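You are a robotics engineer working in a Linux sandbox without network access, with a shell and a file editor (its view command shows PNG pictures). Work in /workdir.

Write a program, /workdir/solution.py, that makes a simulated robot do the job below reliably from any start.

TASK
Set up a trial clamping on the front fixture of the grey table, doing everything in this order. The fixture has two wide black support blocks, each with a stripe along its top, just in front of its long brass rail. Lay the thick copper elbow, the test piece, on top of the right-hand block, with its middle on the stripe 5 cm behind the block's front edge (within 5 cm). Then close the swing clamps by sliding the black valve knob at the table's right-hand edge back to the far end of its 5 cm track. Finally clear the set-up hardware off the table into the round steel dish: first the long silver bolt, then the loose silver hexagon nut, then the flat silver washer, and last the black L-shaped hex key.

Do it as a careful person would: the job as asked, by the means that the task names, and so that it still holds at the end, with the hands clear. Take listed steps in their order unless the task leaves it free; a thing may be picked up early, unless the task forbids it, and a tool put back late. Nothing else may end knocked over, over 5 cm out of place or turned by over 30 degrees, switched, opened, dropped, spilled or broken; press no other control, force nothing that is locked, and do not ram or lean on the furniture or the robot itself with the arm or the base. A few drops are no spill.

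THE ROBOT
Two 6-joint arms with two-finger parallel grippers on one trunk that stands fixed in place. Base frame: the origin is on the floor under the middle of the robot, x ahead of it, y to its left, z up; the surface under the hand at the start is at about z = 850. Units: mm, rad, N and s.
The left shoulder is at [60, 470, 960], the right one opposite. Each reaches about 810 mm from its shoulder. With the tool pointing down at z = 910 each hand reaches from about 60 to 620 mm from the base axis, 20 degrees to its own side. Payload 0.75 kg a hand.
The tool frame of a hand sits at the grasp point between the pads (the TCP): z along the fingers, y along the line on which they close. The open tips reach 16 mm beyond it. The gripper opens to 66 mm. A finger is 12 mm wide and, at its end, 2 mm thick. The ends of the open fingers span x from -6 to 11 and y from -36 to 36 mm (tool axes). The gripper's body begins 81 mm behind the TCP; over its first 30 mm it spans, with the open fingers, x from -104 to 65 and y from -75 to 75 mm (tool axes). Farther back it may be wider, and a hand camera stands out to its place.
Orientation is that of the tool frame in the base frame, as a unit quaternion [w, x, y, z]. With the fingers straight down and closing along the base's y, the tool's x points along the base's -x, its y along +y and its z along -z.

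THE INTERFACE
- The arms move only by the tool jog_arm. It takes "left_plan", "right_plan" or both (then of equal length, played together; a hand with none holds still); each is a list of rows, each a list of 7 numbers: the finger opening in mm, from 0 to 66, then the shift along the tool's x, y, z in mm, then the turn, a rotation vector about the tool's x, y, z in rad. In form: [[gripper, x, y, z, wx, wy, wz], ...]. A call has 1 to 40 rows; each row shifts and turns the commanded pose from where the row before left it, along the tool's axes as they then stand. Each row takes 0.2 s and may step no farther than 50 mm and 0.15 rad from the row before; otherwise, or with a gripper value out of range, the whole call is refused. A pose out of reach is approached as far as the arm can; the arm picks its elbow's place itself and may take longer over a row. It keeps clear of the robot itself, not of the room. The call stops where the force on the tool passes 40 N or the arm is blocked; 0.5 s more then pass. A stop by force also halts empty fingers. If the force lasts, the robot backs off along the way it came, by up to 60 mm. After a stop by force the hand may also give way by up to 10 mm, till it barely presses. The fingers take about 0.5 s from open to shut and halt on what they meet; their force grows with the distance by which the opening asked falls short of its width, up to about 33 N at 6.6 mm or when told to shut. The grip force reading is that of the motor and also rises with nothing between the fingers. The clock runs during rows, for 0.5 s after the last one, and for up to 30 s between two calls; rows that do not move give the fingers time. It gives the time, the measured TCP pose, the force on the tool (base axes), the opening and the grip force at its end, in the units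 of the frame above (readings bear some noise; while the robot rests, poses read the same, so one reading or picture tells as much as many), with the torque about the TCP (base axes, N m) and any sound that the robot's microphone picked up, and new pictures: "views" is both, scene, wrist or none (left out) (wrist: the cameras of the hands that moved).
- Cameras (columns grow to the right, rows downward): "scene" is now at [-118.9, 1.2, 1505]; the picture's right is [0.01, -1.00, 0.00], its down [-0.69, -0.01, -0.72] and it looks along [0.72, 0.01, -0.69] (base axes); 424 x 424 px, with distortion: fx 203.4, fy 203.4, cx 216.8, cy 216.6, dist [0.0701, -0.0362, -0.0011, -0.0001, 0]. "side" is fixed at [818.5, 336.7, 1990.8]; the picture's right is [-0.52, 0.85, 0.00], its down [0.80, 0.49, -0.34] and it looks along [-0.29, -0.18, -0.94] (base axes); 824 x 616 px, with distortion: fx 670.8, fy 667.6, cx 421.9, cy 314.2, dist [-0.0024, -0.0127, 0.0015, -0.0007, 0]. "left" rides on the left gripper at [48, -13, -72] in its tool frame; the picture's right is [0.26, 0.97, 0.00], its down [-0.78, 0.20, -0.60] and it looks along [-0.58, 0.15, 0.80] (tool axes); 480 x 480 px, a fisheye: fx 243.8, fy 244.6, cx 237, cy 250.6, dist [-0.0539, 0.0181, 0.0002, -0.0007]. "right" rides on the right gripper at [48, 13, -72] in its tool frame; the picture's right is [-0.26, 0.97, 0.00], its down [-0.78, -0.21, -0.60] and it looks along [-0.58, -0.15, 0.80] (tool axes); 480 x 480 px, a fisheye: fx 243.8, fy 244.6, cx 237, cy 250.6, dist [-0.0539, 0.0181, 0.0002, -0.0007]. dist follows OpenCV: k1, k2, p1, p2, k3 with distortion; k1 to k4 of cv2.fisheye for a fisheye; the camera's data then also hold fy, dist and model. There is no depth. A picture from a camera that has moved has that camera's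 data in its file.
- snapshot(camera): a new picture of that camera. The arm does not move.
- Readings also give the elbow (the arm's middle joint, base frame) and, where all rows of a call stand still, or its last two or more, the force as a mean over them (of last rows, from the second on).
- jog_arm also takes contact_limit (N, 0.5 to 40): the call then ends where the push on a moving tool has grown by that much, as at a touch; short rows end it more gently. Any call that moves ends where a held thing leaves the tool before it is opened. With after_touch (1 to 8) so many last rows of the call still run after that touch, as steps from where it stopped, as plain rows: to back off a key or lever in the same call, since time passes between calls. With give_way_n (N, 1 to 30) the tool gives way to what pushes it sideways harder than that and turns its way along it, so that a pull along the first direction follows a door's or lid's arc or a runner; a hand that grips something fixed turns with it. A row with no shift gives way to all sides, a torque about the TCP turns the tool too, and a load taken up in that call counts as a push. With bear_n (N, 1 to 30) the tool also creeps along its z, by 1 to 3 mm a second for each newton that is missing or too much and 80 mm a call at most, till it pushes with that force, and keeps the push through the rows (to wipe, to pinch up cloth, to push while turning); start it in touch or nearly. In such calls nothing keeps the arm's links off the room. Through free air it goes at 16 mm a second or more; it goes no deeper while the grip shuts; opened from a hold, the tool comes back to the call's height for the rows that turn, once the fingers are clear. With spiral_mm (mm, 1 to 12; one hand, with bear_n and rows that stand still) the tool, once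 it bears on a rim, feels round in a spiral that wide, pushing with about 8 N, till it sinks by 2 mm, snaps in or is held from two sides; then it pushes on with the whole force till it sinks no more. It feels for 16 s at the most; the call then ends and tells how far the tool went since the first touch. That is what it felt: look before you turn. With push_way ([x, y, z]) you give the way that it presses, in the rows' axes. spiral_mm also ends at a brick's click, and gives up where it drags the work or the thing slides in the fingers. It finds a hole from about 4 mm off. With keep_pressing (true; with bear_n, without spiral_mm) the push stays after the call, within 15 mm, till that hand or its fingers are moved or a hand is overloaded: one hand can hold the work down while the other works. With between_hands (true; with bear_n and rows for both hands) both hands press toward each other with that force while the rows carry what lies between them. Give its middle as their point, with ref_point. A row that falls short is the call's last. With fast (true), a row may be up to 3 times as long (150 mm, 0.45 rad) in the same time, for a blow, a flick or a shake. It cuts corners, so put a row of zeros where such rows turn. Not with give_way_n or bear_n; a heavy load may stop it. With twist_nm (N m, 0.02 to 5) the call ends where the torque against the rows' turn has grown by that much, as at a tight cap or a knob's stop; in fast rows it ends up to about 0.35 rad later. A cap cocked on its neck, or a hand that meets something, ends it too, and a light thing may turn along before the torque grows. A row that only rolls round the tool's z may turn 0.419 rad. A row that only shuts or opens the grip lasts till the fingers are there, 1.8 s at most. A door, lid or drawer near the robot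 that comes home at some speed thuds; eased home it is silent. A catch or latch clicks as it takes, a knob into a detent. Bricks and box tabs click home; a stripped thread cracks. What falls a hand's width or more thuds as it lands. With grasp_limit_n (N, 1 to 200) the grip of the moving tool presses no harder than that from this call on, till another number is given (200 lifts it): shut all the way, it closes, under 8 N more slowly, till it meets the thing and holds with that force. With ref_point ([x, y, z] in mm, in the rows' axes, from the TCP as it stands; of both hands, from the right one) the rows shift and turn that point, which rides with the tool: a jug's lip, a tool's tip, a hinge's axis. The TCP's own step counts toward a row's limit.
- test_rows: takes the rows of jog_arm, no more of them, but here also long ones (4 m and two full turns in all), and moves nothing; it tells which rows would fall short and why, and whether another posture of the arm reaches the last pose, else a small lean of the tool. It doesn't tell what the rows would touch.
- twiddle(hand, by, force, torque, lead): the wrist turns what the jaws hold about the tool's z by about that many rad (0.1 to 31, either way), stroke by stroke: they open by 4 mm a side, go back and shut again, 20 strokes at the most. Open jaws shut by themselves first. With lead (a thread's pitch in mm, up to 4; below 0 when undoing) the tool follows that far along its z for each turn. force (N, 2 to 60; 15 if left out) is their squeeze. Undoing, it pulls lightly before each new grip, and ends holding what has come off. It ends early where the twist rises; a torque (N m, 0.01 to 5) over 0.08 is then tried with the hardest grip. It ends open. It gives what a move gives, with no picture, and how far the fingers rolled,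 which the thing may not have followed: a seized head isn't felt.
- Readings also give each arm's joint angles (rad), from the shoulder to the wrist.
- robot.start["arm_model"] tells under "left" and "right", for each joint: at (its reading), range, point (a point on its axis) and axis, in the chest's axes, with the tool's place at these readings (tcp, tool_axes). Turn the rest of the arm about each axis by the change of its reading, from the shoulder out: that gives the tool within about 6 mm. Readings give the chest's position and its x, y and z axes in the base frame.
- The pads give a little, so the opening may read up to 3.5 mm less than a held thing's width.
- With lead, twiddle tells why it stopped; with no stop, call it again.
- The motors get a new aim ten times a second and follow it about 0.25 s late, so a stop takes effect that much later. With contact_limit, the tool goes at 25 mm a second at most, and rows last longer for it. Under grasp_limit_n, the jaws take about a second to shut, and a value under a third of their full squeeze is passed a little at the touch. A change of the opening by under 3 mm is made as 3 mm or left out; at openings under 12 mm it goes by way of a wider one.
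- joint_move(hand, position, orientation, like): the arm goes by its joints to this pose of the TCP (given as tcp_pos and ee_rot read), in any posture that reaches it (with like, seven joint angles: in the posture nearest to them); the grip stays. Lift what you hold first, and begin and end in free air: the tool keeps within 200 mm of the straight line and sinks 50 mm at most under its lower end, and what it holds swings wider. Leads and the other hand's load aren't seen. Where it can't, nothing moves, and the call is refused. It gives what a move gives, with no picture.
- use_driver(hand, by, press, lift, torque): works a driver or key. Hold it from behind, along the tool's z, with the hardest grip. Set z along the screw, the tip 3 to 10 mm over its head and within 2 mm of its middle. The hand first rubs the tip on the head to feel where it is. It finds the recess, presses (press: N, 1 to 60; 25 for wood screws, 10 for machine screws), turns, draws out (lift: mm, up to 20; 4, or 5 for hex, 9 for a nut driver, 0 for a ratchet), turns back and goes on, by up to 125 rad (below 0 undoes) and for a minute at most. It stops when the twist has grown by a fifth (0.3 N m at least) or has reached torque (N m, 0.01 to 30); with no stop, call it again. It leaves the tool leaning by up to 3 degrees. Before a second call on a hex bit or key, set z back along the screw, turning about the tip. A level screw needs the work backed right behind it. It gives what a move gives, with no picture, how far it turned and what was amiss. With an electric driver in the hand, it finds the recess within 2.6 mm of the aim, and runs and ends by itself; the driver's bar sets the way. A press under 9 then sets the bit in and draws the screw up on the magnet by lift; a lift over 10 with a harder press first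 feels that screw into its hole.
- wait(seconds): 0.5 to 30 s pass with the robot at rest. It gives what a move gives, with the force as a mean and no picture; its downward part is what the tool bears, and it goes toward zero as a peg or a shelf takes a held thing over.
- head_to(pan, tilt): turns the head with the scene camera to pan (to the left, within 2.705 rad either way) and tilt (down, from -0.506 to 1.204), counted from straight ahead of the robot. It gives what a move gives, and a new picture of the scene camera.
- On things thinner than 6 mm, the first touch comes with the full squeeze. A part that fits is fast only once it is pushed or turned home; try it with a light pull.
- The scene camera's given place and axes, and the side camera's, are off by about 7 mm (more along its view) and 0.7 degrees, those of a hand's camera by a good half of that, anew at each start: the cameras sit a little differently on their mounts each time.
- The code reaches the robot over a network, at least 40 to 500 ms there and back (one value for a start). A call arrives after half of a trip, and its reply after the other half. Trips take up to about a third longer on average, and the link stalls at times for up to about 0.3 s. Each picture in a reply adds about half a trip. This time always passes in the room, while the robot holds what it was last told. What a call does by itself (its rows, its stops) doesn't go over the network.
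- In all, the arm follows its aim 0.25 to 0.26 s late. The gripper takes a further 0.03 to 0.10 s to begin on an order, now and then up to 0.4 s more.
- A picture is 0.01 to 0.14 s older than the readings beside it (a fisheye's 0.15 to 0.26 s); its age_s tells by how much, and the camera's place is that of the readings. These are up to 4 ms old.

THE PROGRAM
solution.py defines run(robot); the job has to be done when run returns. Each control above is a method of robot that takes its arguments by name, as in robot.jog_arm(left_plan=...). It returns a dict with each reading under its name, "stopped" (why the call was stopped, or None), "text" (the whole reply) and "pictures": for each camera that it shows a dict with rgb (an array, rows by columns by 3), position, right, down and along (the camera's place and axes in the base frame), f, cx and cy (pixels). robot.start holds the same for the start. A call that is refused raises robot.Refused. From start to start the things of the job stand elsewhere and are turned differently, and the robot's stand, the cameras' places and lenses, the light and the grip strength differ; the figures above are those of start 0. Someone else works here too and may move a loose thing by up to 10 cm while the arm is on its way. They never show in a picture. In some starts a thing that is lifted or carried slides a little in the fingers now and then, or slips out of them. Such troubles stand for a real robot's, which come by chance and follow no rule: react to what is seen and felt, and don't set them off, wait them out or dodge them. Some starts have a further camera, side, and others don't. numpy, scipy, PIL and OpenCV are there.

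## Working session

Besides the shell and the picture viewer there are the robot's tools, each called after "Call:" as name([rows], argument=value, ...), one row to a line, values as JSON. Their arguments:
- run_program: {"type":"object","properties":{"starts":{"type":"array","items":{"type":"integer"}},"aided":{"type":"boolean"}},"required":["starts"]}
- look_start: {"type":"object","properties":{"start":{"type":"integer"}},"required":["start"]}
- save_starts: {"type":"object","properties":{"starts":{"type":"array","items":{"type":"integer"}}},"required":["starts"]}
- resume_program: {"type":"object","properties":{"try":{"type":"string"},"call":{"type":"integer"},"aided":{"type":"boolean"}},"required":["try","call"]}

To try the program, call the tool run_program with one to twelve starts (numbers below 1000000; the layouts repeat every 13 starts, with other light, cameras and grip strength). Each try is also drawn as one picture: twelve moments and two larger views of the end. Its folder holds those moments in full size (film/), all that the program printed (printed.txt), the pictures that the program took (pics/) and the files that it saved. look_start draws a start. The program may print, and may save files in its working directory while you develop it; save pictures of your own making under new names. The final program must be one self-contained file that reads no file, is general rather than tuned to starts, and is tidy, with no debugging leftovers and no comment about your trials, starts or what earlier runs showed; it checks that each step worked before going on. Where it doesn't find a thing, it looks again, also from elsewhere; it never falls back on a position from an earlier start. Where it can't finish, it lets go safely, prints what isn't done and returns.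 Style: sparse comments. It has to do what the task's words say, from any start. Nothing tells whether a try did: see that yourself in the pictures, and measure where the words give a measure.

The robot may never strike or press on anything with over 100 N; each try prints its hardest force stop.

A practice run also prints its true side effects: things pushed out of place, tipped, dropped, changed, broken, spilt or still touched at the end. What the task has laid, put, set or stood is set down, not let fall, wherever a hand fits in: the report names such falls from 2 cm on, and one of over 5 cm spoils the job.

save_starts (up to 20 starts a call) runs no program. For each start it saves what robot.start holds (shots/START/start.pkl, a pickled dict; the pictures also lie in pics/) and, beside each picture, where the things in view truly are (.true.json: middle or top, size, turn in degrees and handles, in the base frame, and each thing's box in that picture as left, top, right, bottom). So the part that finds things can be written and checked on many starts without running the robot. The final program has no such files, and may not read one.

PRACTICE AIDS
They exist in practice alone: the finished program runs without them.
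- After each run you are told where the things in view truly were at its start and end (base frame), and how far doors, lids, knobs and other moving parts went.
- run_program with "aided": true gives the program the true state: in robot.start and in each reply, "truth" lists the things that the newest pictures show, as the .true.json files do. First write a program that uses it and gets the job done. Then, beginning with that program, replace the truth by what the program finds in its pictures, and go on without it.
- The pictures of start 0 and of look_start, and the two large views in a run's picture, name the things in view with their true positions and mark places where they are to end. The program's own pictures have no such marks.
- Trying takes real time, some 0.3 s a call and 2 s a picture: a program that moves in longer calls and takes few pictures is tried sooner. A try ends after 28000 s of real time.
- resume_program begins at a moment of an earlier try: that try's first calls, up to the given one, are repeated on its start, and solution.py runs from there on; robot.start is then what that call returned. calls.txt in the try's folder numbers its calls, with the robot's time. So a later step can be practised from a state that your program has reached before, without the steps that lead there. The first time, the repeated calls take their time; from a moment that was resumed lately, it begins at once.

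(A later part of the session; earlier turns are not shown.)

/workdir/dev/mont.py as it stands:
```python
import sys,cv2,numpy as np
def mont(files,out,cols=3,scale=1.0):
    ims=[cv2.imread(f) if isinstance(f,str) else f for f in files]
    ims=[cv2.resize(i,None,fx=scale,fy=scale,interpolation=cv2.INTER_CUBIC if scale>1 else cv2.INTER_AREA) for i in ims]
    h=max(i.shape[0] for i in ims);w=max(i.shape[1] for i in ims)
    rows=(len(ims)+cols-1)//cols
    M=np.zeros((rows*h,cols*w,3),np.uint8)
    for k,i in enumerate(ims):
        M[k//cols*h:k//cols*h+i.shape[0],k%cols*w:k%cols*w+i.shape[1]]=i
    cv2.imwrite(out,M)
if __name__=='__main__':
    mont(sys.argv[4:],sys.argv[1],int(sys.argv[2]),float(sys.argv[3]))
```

View /workdir/v/a.png

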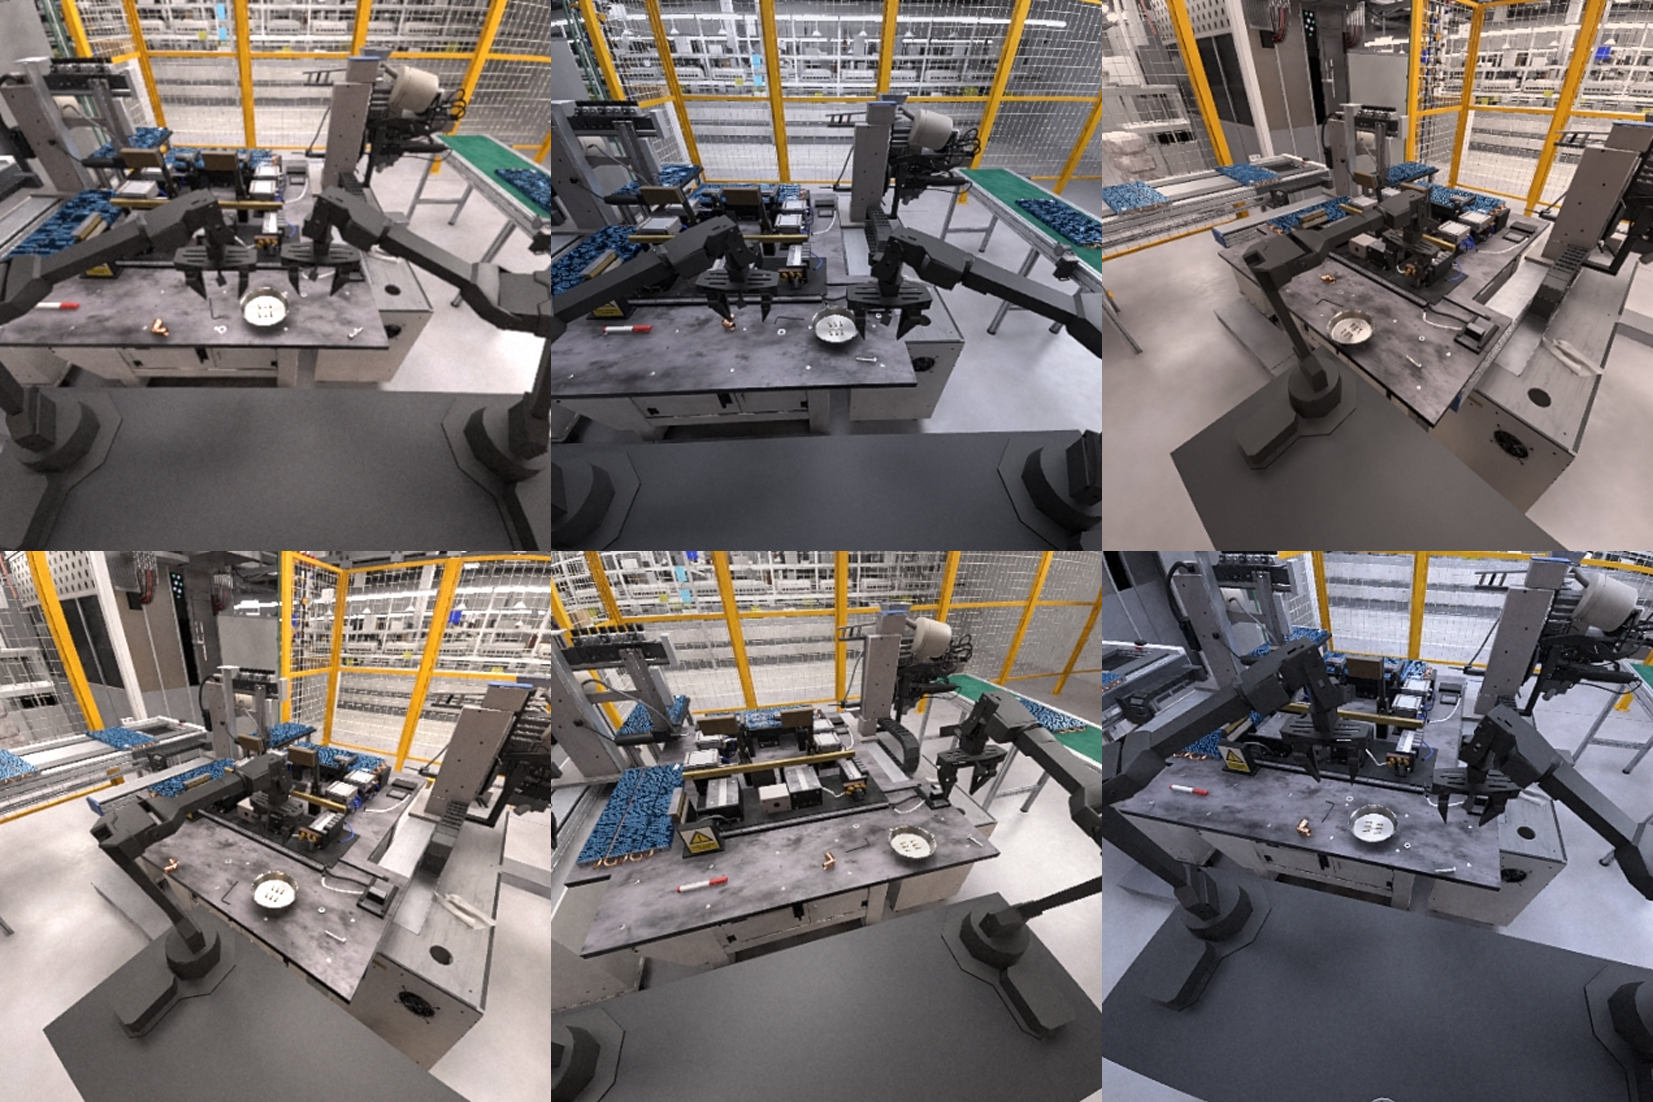

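View /workdir/v/b.png

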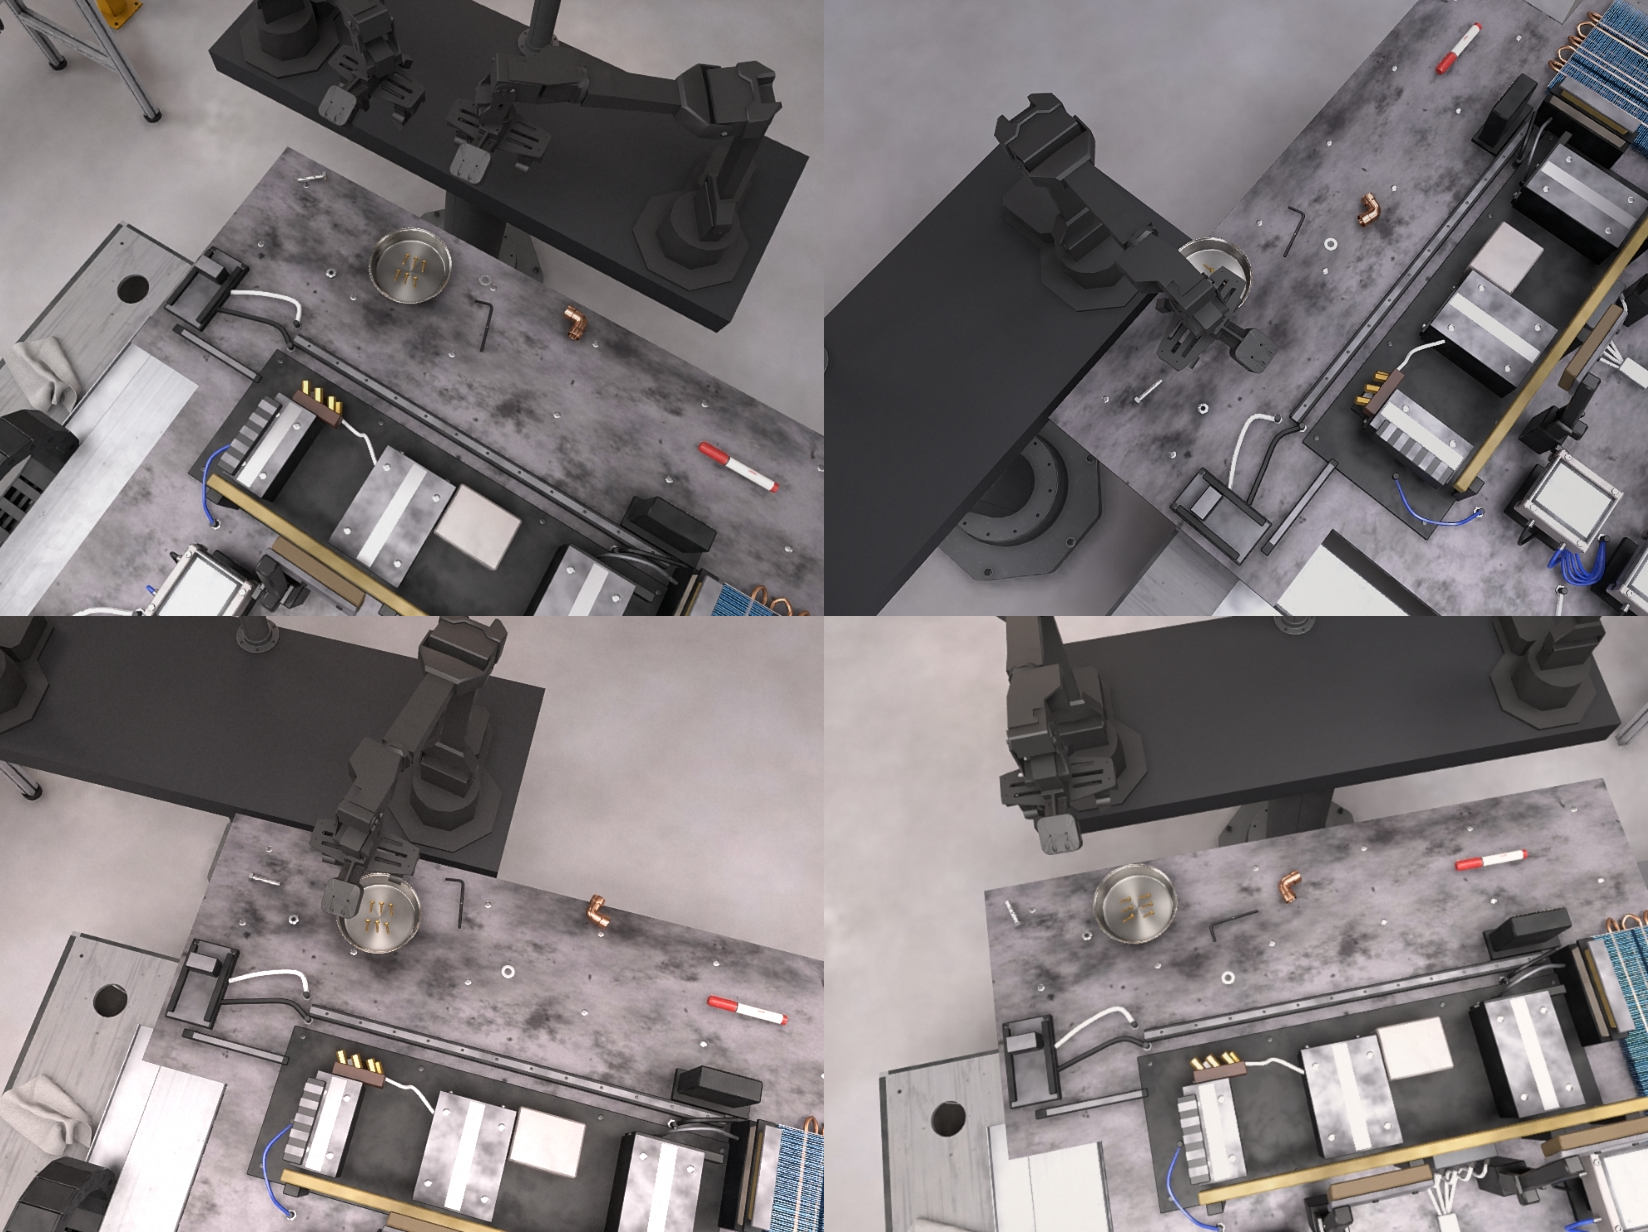

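```bash
cd /workdir; python3 dev/mont.py v/a.png 2 1.7 shots/{0,4}/pics/000_{left,right}.png; python3 - <<'E'
import pickle
for s in range(20):
    st=pickle.load(open(f'/workdir/shots/{s}/start.pkl','rb'))
    p=st['pictures']
    print(s,[(c,p[c]['f'],p[c]['cx'],p[c]['cy'],list(map(float,p[c]['dist']))) for c in ('left','scene')])
E
```

```text
0 [('left', 243.8, 237.0, 250.6, [-0.0539, 0.0181, 0.0002, -0.0007]), ('scene', 203.4, 216.8, 216.6, [0.0701, -0.0362, -0.0011, -0.0001, 0.0])]
1 [('left', 243.8, 237.0, 250.6, [-0.0539, 0.0181, 0.0002, -0.0007]), ('scene', 206.9, 216.8, 216.6, [0.0701, -0.0362, -0.0011, -0.0001, 0.0])]
2 [('left', 243.8, 237.0, 250.6, [-0.0539, 0.0181, 0.0002, -0.0007]), ('scene', 221.1, 216.8, 216.6, [0.0701, -0.0362, -0.0011, -0.0001, 0.0])]
3 [('left', 243.8, 237.0, 250.6, [-0.0539, 0.0181, 0.0002, -0.0007]), ('scene', 210.9, 216.8, 216.6, [0.0701, -0.0362, -0.0011, -0.0001, 0.0])]
4 [('left', 243.8, 237.0, 250.6, [-0.0539, 0.0181, 0.0002, -0.0007]), ('scene', 199.6, 216.8, 216.6, [0.0701, -0.0362, -0.0011, -0.0001, 0.0])]
5 [('left', 243.8, 237.0, 250.6, [-0.0539, 0.0181, 0.0002, -0.0007]), ('scene', 200.5, 216.8, 216.6, [0.0701, -0.0362, -0.0011, -0.0001, 0.0])]
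6 [('left', 243.8, 237.0, 250.6, [-0.0539, 0.0181, 0.0002, -0.0007]), ('scene', 204.4, 216.8, 216.6, [0.0701, -0.0362, -0.0011, -0.0001, 0.0])]
7 [('left', 243.8, 237.0, 250.6, [-0.0539, 0.0181, 0.0002, -0.0007]), ('scene', 202.0, 216.8, 216.6, [0.0701, -0.0362, -0.0011, -0.0001, 0.0])]
8 [('left', 243.8, 237.0, 250.6, [-0.0539, 0.0181, 0.0002, -0.0007]), ('scene', 218.7, 216.8, 216.6, [0.0701, -0.0362, -0.0011, -0.0001, 0.0])]
9 [('left', 243.8, 237.0, 250.6, [-0.0539, 0.0181, 0.0002, -0.0007]), ('scene', 205.1, 216.8, 216.6, [0.0701, -0.0362, -0.0011, -0.0001, 0.0])]
10 [('left', 243.8, 237.0, 250.6, [-0.0539, 0.0181, 0.0002, -0.0007]), ('scene', 200.3, 216.8, 216.6, [0.0701, -0.0362, -0.0011, -0.0001, 0.0])]
11 [('left', 243.8, 237.0, 250.6, [-0.0539, 0.0181, 0.0002, -0.0007]), ('scene', 200.9, 216.8, 216.6, [0.0701, -0.0362, -0.0011, -0.0001, 0.0])]
12 [('left', 243.8, 237.0, 250.6, [-0.0539, 0.0181, 0.0002, -0.0007]), ('scene', 200.2, 216.8, 216.6, [0.0701, -0.0362, -0.0011, -0.0001, 0.0])]
13 [('left', 243.8, 237.0, 250.6, [-0.0539, 0.0181, 0.0002, -0.0007]), ('scene', 220.1, 216.8, 216.6, [0.0701, -0.0362, -0.0011, -0.0001, 0.0])]
14 [('left', 243.8, 237.0, 250.6, [-0.0539, 0.0181, 0.0002, -0.0007]), ('scene', 201.8, 216.8, 216.6, [0.0701, -0.0362, -0.0011, -0.0001, 0.0])]
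15 [('left', 243.8, 237.0, 250.6, [-0.0539, 0.0181, 0.0002, -0.0007]), ('scene', 201.3, 216.8, 216.6, [0.0701, -0.0362, -0.0011, -0.0001, 0.0])]
16 [('left', 243.8, 237.0, 250.6, [-0.0539, 0.0181, 0.0002, -0.0007]), ('scene', 201.0, 216.8, 216.6, [0.0701, -0.0362, -0.0011, -0.0001, 0.0])]
17 [('left', 243.8, 237.0, 250.6, [-0.0539, 0.0181, 0.0002, -0.0007]), ('scene', 202.2, 216.8, 216.6, [0.0701, -0.0362, -0.0011, -0.0001, 0.0])]
18 [('left', 243.8, 237.0, 250.6, [-0.0539, 0.0181, 0.0002, -0.0007]), ('scene', 220.8, 216.8, 216.6, [0.0701, -0.0362, -0.0011, -0.0001, 0.0])]
19 [('left', 243.8, 237.0, 250.6, [-0.0539, 0.0181, 0.0002, -0.0007]), ('scene', 217.3, 216.8, 216.6, [0.0701, -0.0362, -0.0011, -0.0001, 0.0])]
```

View /workdir/v/a.png

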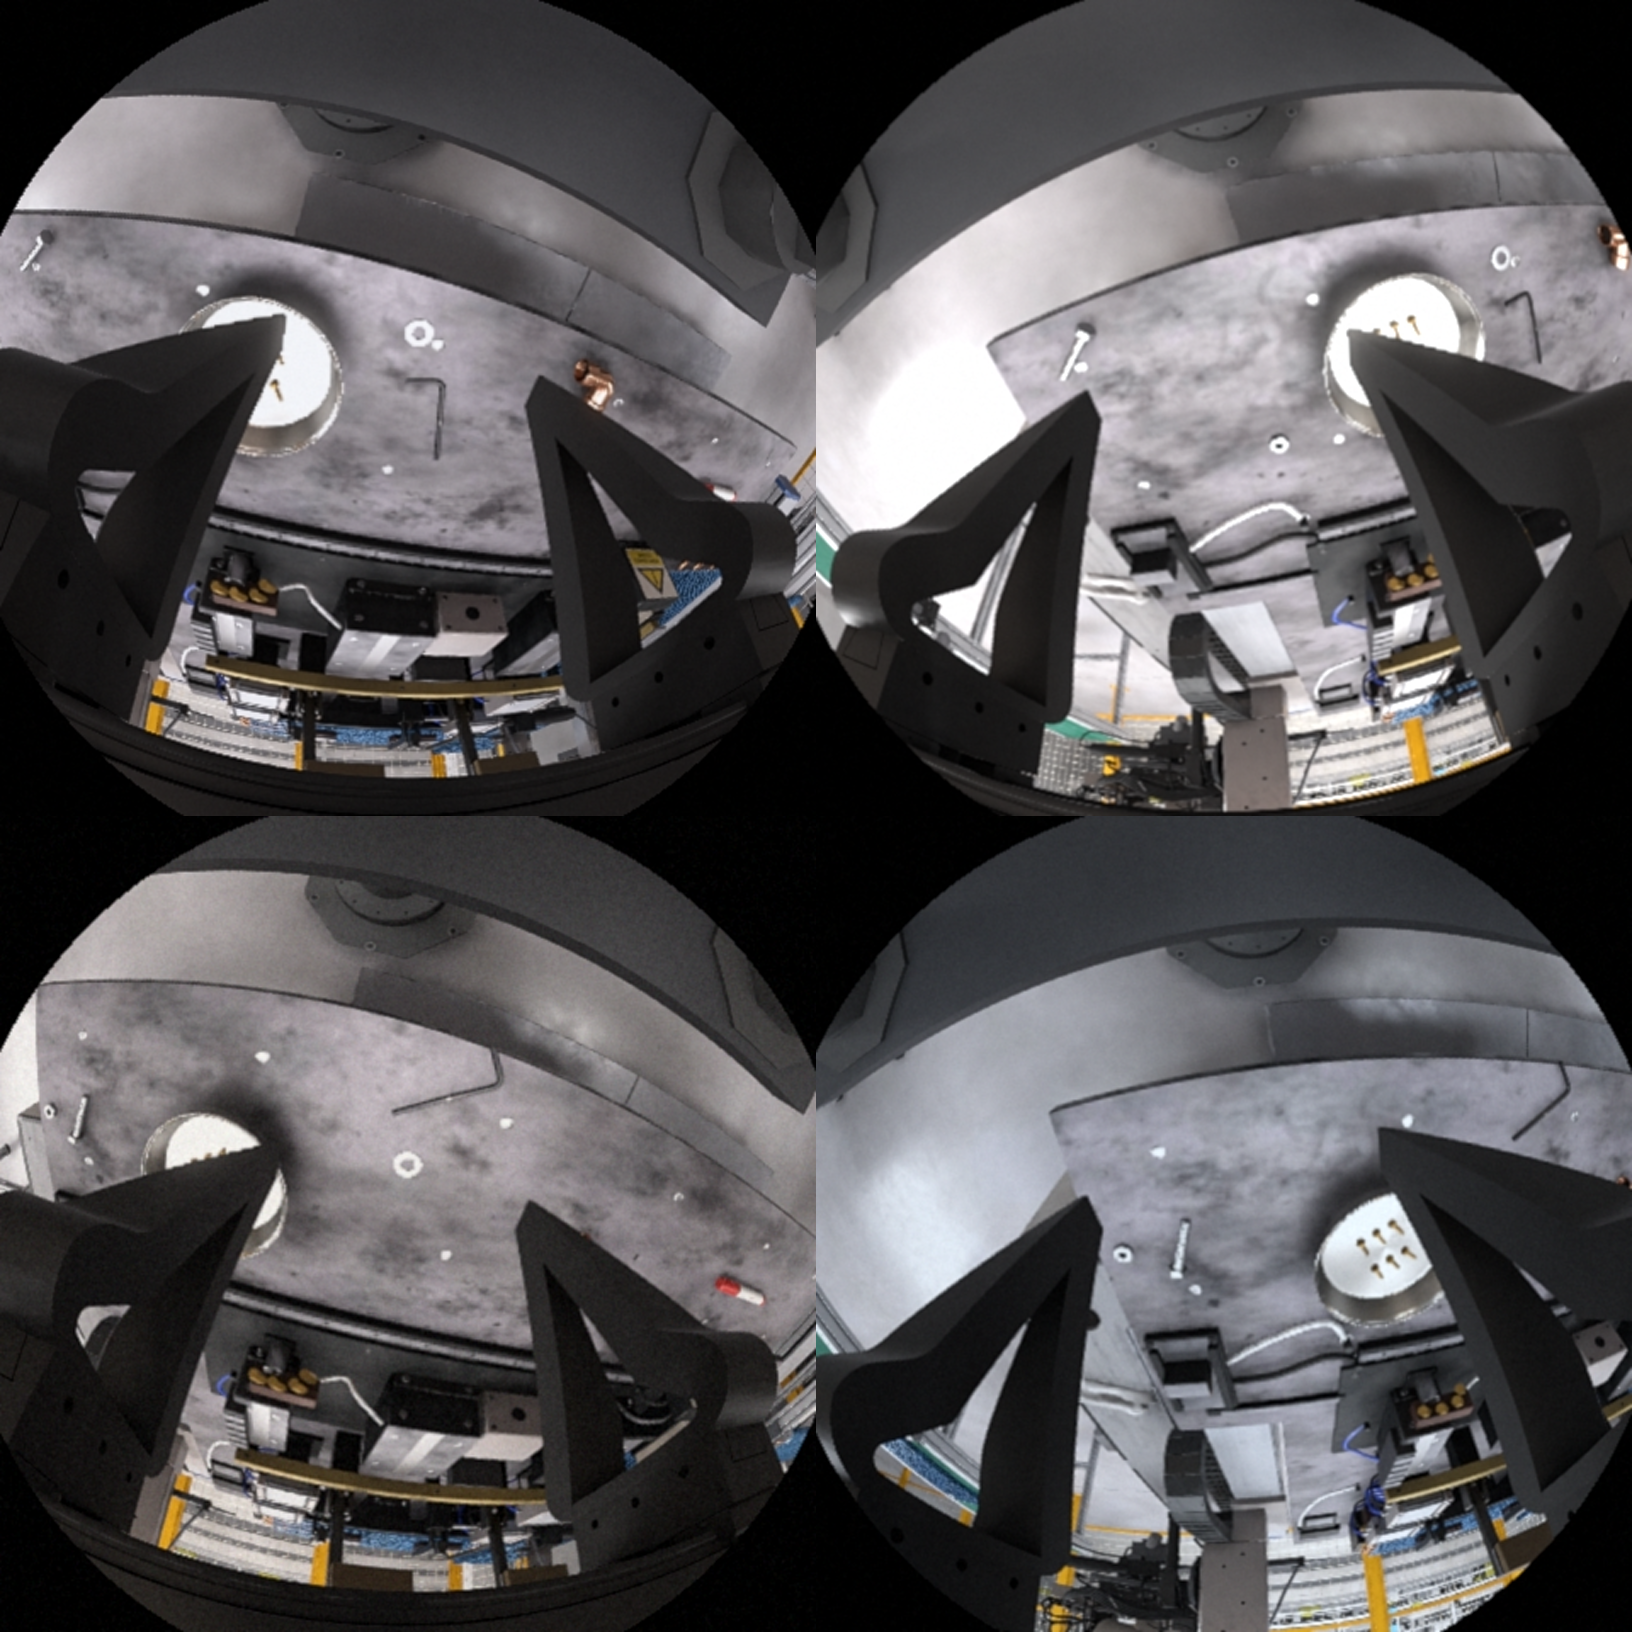

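```bash
cd /workdir; cat > dev/kin.py <<'E'
import numpy as np, cv2
from scipy.spatial.transform import Rotation as Rot
def rotv(v): return cv2.Rodrigues(np.asarray(v,float))[0]
def logr(R): return Rot.from_matrix(R).as_rotvec()
def quat2R(q): return Rot.from_quat([q[1],q[2],q[3],q[0]]).as_matrix()
def R2quat(R):
    x,y,z,w=Rot.from_matrix(R).as_quat(); return [float(w),float(x),float(y),float(z)]
DOWN=np.diag([-1.,1,-1])
class Kin:
    def __init__(s,start,hand):
        m=start['arm_model'][hand]
        s.idx=[0,1,3,4,5,6]
        s.at=np.array(m['at'])[s.idx]; s.range=np.array(m['range'])[s.idx]
        c=np.array(start['chest position'])
        s.pt=np.array(m['point'])[s.idx]+c; s.ax=np.array(m['axis'])[s.idx]
        s.ax/=np.linalg.norm(s.ax,axis=1)[:,None]
        s.tcp=np.array(m['tcp'])+c; s.R0=np.array(m['tool_axes']).T
    def fk(s,q,jac=False):
        R=np.eye(3);t=np.zeros(3);A=[];P=[]
        for i in range(6):
            A.append(R@s.ax[i]);P.append(R@s.pt[i]+t)
            Ri=rotv(s.ax[i]*(q[i]-s.at[i]))
            t=t+R@(s.pt[i]-Ri@s.pt[i]);R=R@Ri
        p=R@s.tcp+t
        if jac:
            A=np.array(A);P=np.array(P)
            return p,R@s.R0,np.vstack([np.cross(A,p-P).T,A.T])
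        return p,R@s.R0
def project(pic,P,pose=None):
    pos,R=pose if pose else campose(pic)
    X=(np.asarray(P,float)-pos)@R
    d=pic['dist']
    if pic['model']=='fisheye':
        r=np.hypot(X[...,0],X[...,1])+1e-9;th=np.arctan2(r,X[...,2]);t2=th*th
        k=th*(1+t2*(d[0]+t2*(d[1]+t2*(d[2]+t2*d[3]))))/r
        x,y=X[...,0]*k,X[...,1]*k
        ok=th<1.2
    else:
        z=np.maximum(X[...,2],1e-3);a,b=X[...,0]/z,X[...,1]/z;r2=a*a+b*b
        ok=r2<2.3
        k=1+r2*(d[0]+r2*(d[1]+r2*d[4]))
        x=a*k+2*d[2]*a*b+d[3]*(r2+2*a*a);y=b*k+d[2]*(r2+2*b*b)+2*d[3]*a*b
    uv=np.stack([pic['f']*x+pic['cx'],pic['fy']*y+pic['cy']],-1)
    uv[~ok]=-1000
    return uv
def campose(pic):
    R=np.array([pic['right'],pic['down'],pic['along']],float).T
    u,_,v=np.linalg.svd(R)
    return np.array(pic['position'],float),u@v
def rays(pic,uv):
    uv=np.asarray(uv,float).reshape(-1,1,2)
    K=np.array([[pic['f'],0,pic['cx']],[0,pic['fy'],pic['cy']],[0,0,1]])
    if pic['model']=='fisheye': n=cv2.fisheye.undistortPoints(uv,K,np.array(pic['dist'],float))
    else: n=cv2.undistortPoints(uv,K,np.array(pic['dist'],float))
    v=np.c_[n.reshape(-1,2),np.ones(len(n))]
    return v/np.linalg.norm(v,axis=1)[:,None]
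def ortho(pic,x0,x1,y0,y1,res,z=850,pose=None):
    xs=np.arange(x1,x0,-res);ys=np.arange(y1,y0,-res)
    P=np.stack(list(np.meshgrid(xs,ys,indexing='ij'))+[np.full((len(xs),len(ys)),z)],-1)
    uv=project(pic,P,pose).astype(np.float32)
    return cv2.remap(pic['rgb'],uv[...,0],uv[...,1],cv2.INTER_CUBIC)
E
python3 - <<'E'
import sys; sys.path.insert(0,'/workdir/dev')
from kin import *
import pickle
np.set_printoptions(precision=3,suppress=True)
s0=pickle.load(open('/workdir/shots/0/start.pkl','rb'))
for h in ('left','right'):
    k=Kin(s0,h)
    print(k.fk(np.zeros(6)))
    for s in (0,1,3,9,10):
        st=pickle.load(open(f'/workdir/shots/{s}/start.pkl','rb'))
        q=np.array(st[h+'_joint angles'])[k.idx]
        p,R=k.fk(q); print(h,s,q,p-st[h+'_tcp_pos'],logr(R.T@quat2R(st[h+'_ee_rot'])))
        cp,cR=campose(st['pictures'][h]); Rt=quat2R(st[h+'_ee_rot'])
        print('   cam',(cp-st[h+'_tcp_pos'])@Rt,(Rt.T@cR).T.ravel())
from mont import mont
ims=[]
for s in (0,4):
    st=pickle.load(open(f'/workdir/shots/{s}/start.pkl','rb'))
    for c in ('side','scene','left'):
        ims.append(ortho(st['pictures'][c],250,900,-350,700,1.3)[...,::-1])
mont([ims[i] for i in (0,3,1,4,2,5)],'/workdir/v/a.png',2)
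E
```

```text
(array([ 119.568,  469.979, 1759.627]), array([[ 1.   ,  0.001, -0.001],
       [-0.001,  1.   , -0.   ],
       [ 0.001,  0.   ,  1.   ]]))
left 0 [1.04  0.157 1.251 0.    1.744 1.04 ] [0.293 0.151 0.091] [0.001 0.001 0.001]
   cam [ 47.937 -12.817 -72.819] [ 0.256  0.967 -0.001 -0.776  0.205 -0.597 -0.576  0.154  0.803]
left 1 [0.88  0.168 1.239 0.003 1.747 0.878] [ 0.287 -0.178 -0.288] [ 0.002 -0.001  0.   ]
   cam [ 48.361 -12.856 -73.194] [ 0.257  0.966 -0.001 -0.776  0.206 -0.596 -0.576  0.154  0.803]
left 3 [ 0.148 -0.171  1.641  0.002  1.681  0.145] [ 0.305 -0.263 -0.002] [-0.001 -0.001 -0.   ]
   cam [ 48.263 -12.796 -73.416] [ 0.255  0.967 -0.001 -0.776  0.204 -0.597 -0.576  0.153  0.803]
left 9 [ 0.209 -0.262  1.73  -0.002  1.682  0.208] [ 0.176  0.003 -0.482] [-0.     0.001  0.002]
   cam [ 48.76  -13.204 -73.165] [ 0.257  0.967  0.001 -0.775  0.207 -0.597 -0.577  0.152  0.802]
left 10 [ 0.002 -0.047  1.415  0.     1.785  0.002] [ 0.227  0.112 -0.348] [-0.    -0.001 -0.001]
   cam [ 48.058 -12.805 -73.023] [ 0.255  0.967 -0.    -0.774  0.204 -0.599 -0.579  0.153  0.801]
(array([ 119.676, -469.913, 1759.614]), array([[ 1.   , -0.001, -0.001],
       [ 0.001,  1.   ,  0.   ],
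       [ 0.001, -0.   ,  1.   ]]))
right 0 [1.063 0.391 0.915 0.    1.852 1.063] [ 0.709 -0.103 -0.667] [-0.    -0.001 -0.001]
   cam [ 47.934  12.387 -72.294] [-0.255  0.967  0.    -0.778 -0.205 -0.594 -0.575 -0.152  0.804]
right 1 [1.042 0.164 1.244 0.    1.744 1.038] [-0.011  0.349  0.318] [0.001 0.001 0.001]
   cam [ 48.409  13.27  -72.547] [-0.256  0.967 -0.    -0.775 -0.205 -0.598 -0.578 -0.153  0.802]
right 3 [-0.002 -0.066  1.546  0.     1.67  -0.003] [ 0.533 -0.092 -0.284] [ 0.     0.    -0.002]
   cam [ 48.155  12.896 -72.417] [-0.258  0.966 -0.    -0.775 -0.207 -0.597 -0.577 -0.154  0.802]
right 9 [-0.002 -0.337  1.585  0.002  1.901  0.002] [-0.046 -0.021 -0.081] [-0.    -0.001 -0.   ]
   cam [ 48.388  12.753 -72.586] [-0.256  0.967  0.001 -0.776 -0.205 -0.597 -0.577 -0.153  0.802]
right 10 [ 0.023 -0.311  1.665 -0.002  1.792  0.021] [ 0.346  0.4   -0.004] [-0.     0.002  0.001]
   cam [ 48.635  12.655 -72.435] [-0.256  0.967 -0.001 -0.773 -0.206 -0.6   -0.58  -0.153  0.8  ]
```

View /workdir/v/a.png

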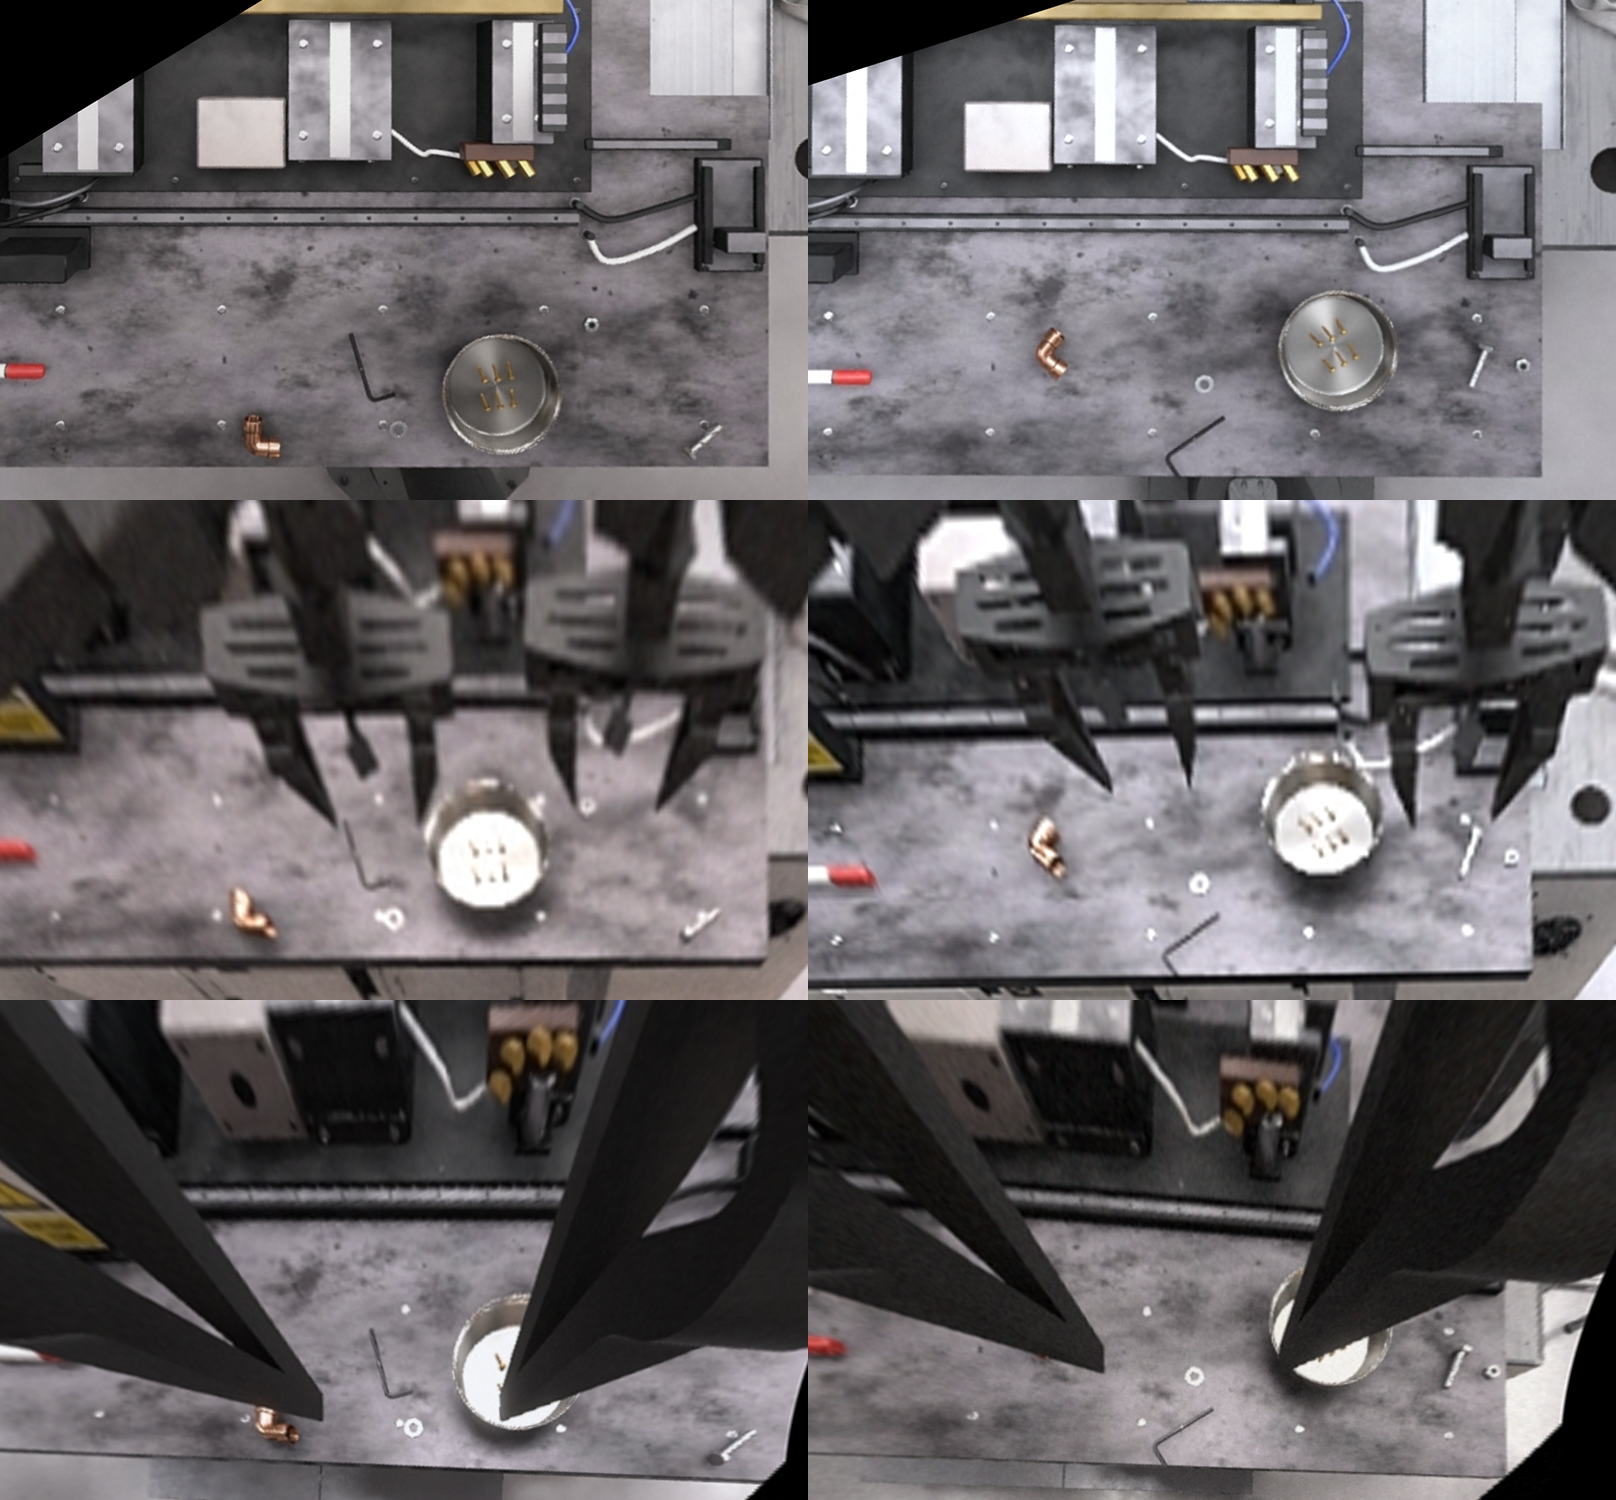

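```bash
cd /workdir; cat dev/kin.py > solution.py; cat >> solution.py <<'E'

import pickle,os,time
def tool(az,tilt,roll=0):
    return rotv([0,0,az])@rotv([0,-tilt,0])@DOWN@rotv([0,0,roll])
def run(robot):
    np.set_printoptions(precision=3,suppress=True,linewidth=200)
    print(os.getcwd(),os.path.exists('/workdir/dev/kin.py'),[a for a in dir(robot) if a[0]!='_'])
    log=[('start',None,robot.start)]
    def call(n,**k):
        try: r=getattr(robot,n)(**k)
        except robot.Refused as e:
            print(n,'refused',e); return None
        log.append((n,k,r)); return r
    def show(tag,r,h,p,R):
        print(tag,'t',r['t'],'err',np.array(r[h+'_tcp_pos'])-p,np.degrees(logr(quat2R(r[h+'_ee_rot'])@R.T)),'F',r[h+'_ft_force'],r[h+'_opening'],r[h+'_gripper_force'],r['stopped'])
    def jm(h,p,R):
        r=call('joint_move',hand=h,position=list(map(float,p)),orientation=R2quat(R))
        if r: show('jm',r,h,np.array(p),R)
        return r
    h='left'
    r=jm(h,[400,250,1050],DOWN); print(r['text'])
    print(call('snapshot',camera=h)['text'])
    p=np.array([400,250,1050.])
    for rows in ([[66,0,0,0,0,0,0]],[[66,0,0,0,0,0,0]]*3,[[66,0,0,20,0,0,0]]*3,[[66,0,0,0,0,0,0]],[[66,0,0,2,0,0,0]],[[66,0,0,2,0,0,0]],[[66,0,0,-2,0,0,0]],[[66,0,0,-2,0,0,0]],[[66,2,0,0,0,0,0]],[[66,2,0,0,0,0,0]],[[66,0,2,0,0,0,0]],[[66,0,2,0,0,0,0]],[[66,0,-4,0,0,0,0]]):
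        r=call('jog_arm',left_plan=rows)
        for w in rows: p=p+DOWN@w[1:4]
        show('jog %s'%rows[0],r,h,p,DOWN)
    print(r['text'])
    for g in (66,40,20,0):
        r=call('jog_arm',left_plan=[[g,0,0,0,0,0,0]]*3,views='wrist'); show('grip',r,h,p,DOWN)
    call('jog_arm',left_plan=[[66,0,0,0,0,0,0]]*3)
    for p,R in (([420,214,930],DOWN),([344,180,900],DOWN),([339,358,930],DOWN),([400,60,960],DOWN),([480,300,1000],tool(-.3,.4)),([600,270,1050],tool(-.35,.6)),([690,235,1020],tool(-.35,.85)),([450,470,1100],DOWN)):
        jm(h,p,R); call('snapshot',camera=h)
    h='right'
    for p,R in (([400,-170,1050],DOWN),([333,-216,920],DOWN),([483,-70,920],tool(.7,.2)),([560,-250,980],tool(.4,.3)),([560,-250,930],tool(0,.4)),([400,-470,1100],DOWN)):
        jm(h,p,R); call('snapshot',camera=h)
    call('jog_arm',right_plan=[[0,0,0,0,0,0,0]]*3,views='both')
    print(call('test_rows',right_plan=[[0,-400,0,0,0,0,0]]))
    pickle.dump(log,open('log.pkl','wb'))
E
```

```text
(no output)
```

Call:
run_program(starts=[0])

```text
start 0: the program ran to its end; ended at 57 s after 50 calls; force stops 0; side effects: none; picture: runs/002_start0/film.png
truly, at the start (base frame, mm): copper elbow middle [339.0, 358.0, 862.0], turned 177.0 degrees; front fixture top [745.0, 355.0, 940.0], turned -90.0 degrees; clamp slide valve middle [599.0, -248.0, 884.0], slid to 0.0 (shut 0.0, open 50.0); bolt middle [333.0, -216.0, 859.0], turned -52.0 degrees; screw dish middle [406.0, 55.0, 871.0], turned 6.0 degrees; nut middle [483.0, -70.0, 854.0], turned 89.0 degrees; washer middle [344.0, 180.0, 851.0], turned 143.0 degrees; hex key middle [429.0, 214.0, 852.0], turned -163.0 degrees; screw middle [388.0, 71.0, 867.0], turned 22.0 degrees; screw middle [390.0,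 53.0, 867.0], turned 14.0 degrees; screw middle [393.0, 36.0, 867.0], turned 6.0 degrees; screw middle [424.0, 75.0, 867.0], turned 26.0 degrees; screw middle [425.0, 57.0, 867.0], turned 18.0 degrees; screw middle [428.0, 39.0, 867.0], turned 10.0 degrees
truly, at the end (base frame, mm): copper elbow middle [339.0, 358.0, 862.0], turned 177.0 degrees; front fixture top [745.0, 355.0, 940.0], turned -90.0 degrees; clamp slide valve middle [599.0, -248.0, 884.0], slid to 0.0 (shut 0.0, open 50.0); bolt middle [333.0, -216.0, 859.0], turned -52.0 degrees; screw dish middle [406.0, 55.0, 871.0], turned 6.0 degrees; nut middle [483.0, -70.0, 854.0], turned 89.0 degrees; washer middle [344.0, 180.0, 851.0], turned 143.0 degrees; hex key middle [429.0, 214.0, 852.0], turned -163.0 degrees; marker pen middle [423.0, 706.0, 859.0], turned -90.0 degrees
truly, parts that move: clamp slide valve slides from 0 (shut) to 50 (open) mm: 0 at the start, 0 to 0 on the way, 0 at the end; front inner swing clamp turns from -3 (shut) to 78 (open) degrees: 78 at the start, 78 to 78 on the way, 78 at the end; front outer swing clamp turns from -3 (shut) to 78 (open) degrees: 78 at the start, 78 to 78 on the way, 78 at the end; drive cabinet fan turns from 0 (shut) to 360 (open) degrees: -0 at the start, -0 to -0 on the way, -0 at the end
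ow: [153.1, 408.9, 1245.1]
right_tcp_pos: [280.9, -71.7, 1094.3]
right_ee_rot: [-0.004, 0.0, 1.0, -0.007]
right_ft_force: [-1.2, -1.9, -2.3]
right_moment: [0.09, -0.11, -0.01]
right_opening: 66.1
right_gripper_force: 0.0
right_joint angles: [1.063, 0.391, 0.0, 0.911, 0.002, 1.855, 1.063]
right_elbow: [142.1, -321.9, 1214.9]
left joints allow a turn about the tool's z of: [3.491, -2.443]
chest position: [0.1, -0.0, 959.9]
chest axes: [[1.0, 0.0, 0.0], [0.0, 1.0, 0.0], [0.0, 0.0, 1.0]]
head pan, tilt: [0.014, 0.764]
grip t 17.2 err [-0.8  1.9 -9.3] [0.573 1.146 0.229] F [-0.6, 1.0, -0.2] 66.1 0.0 None
grip t 18.9 err [-1.2  1.6 -8.9] [0.573 1.146 0.229] F [-6.7, 5.8, -4.6] 40.0 0.0 None
grip t 20.5 err [-1.3  1.6 -8.6] [0.688 1.146 0.229] F [-2.8, 3.8, -3.0] 20.0 0.1 None
grip t 22.2 err [-1.6  1.  -8.2] [0.688 1.146 0.115] F [-7.3, 4.7, -4.3] 0.0 25.3 None
jm t 25.4 err [-3.8  4.  -5. ] [0.802 1.146 0.229] F [-12.6, 9.2, -0.8] 66.1 0.1 None
jm t 27.1 err [  0.1   3.2 -14.7] [1.948 1.719 0.115] F [11.8, -11.5, -2.0] 66.1 0.1 None
jm t 29.0 err [-0.9 -1.4 -8.1] [0.917 1.833 0.229] F [12.7, -5.0, -0.5] 66.1 0.1 None
jm t 31.8 err [-0.3  2.9 -7.1] [0.917 0.573 0.115] F [-15.8, 20.5, -5.8] 66.1 0.0 None
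jm t 34.3 err [  0.   -1.7 -17. ] [0.845 2.285 0.264] F [16.5, -7.7, 1.6] 66.1 0.0 None
jm t 36.3 err [-2.9 -0.6 -8.4] [0.519 1.021 0.268] F [-19.9, 6.0, -7.2] 66.1 0.1 None
jm t 38.1 err [ -3.8   1.  -12.4] [ 0.792  1.888 -0.225] F [-22.3, 7.6, -2.9] 66.1 0.1 None
jm t 40.7 err [  6.9  -0.8 -13.9] [ 0.     1.49  -0.229] F [18.8, -1.0, 6.0] 66.1 0.0 None
jm t 42.5 err [  0.8   3.2 -18.1] [-1.375  1.833  0.   ] F [16.3, 16.3, 6.7] 66.1 0.1 None
jm t 44.9 err [ -0.3  -1.7 -11.7] [-1.26   1.375  0.115] F [12.1, 10.4, -1.8] 66.1 0.0 None
jm t 47.4 err [-1.3 -3.6 -9.1] [-0.753  1.061 -0.317] F [-18.9, -19.1, -3.9] 66.1 0.1 None
jm t 49.2 err [ -0.3   1.5 -23.9] [-1.079  2.429  0.216] F [21.6, 10.7, 2.4] 66.1 0.0 None
jm t 51.1 err [ -1.2  -1.6 -21.3] [-1.034  2.524 -0.093] F [18.1, 8.3, 0.4] 66.1 0.0 None
jm t 53.5 err [ 5.6  0.6 -9.6] [-0.115  1.49   0.   ] F [16.6, 1.2, 6.7] 66.1 0.1 None
{'stopped': None, 'text': 'right hand would fall short: row 1 (row 1: joint 5 at its end (1 is at the shoulder); short by 238.0 mm and 0.0 rad; no clear posture reaches the last pose from here)', 'right hand would fall short': 'row 1 (row 1: joint 5 at its end (1 is at the shoulder); short by 238.0 mm and 0.0 rad; no clear posture reaches the last pose from here)', 'pictures': {}}
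```

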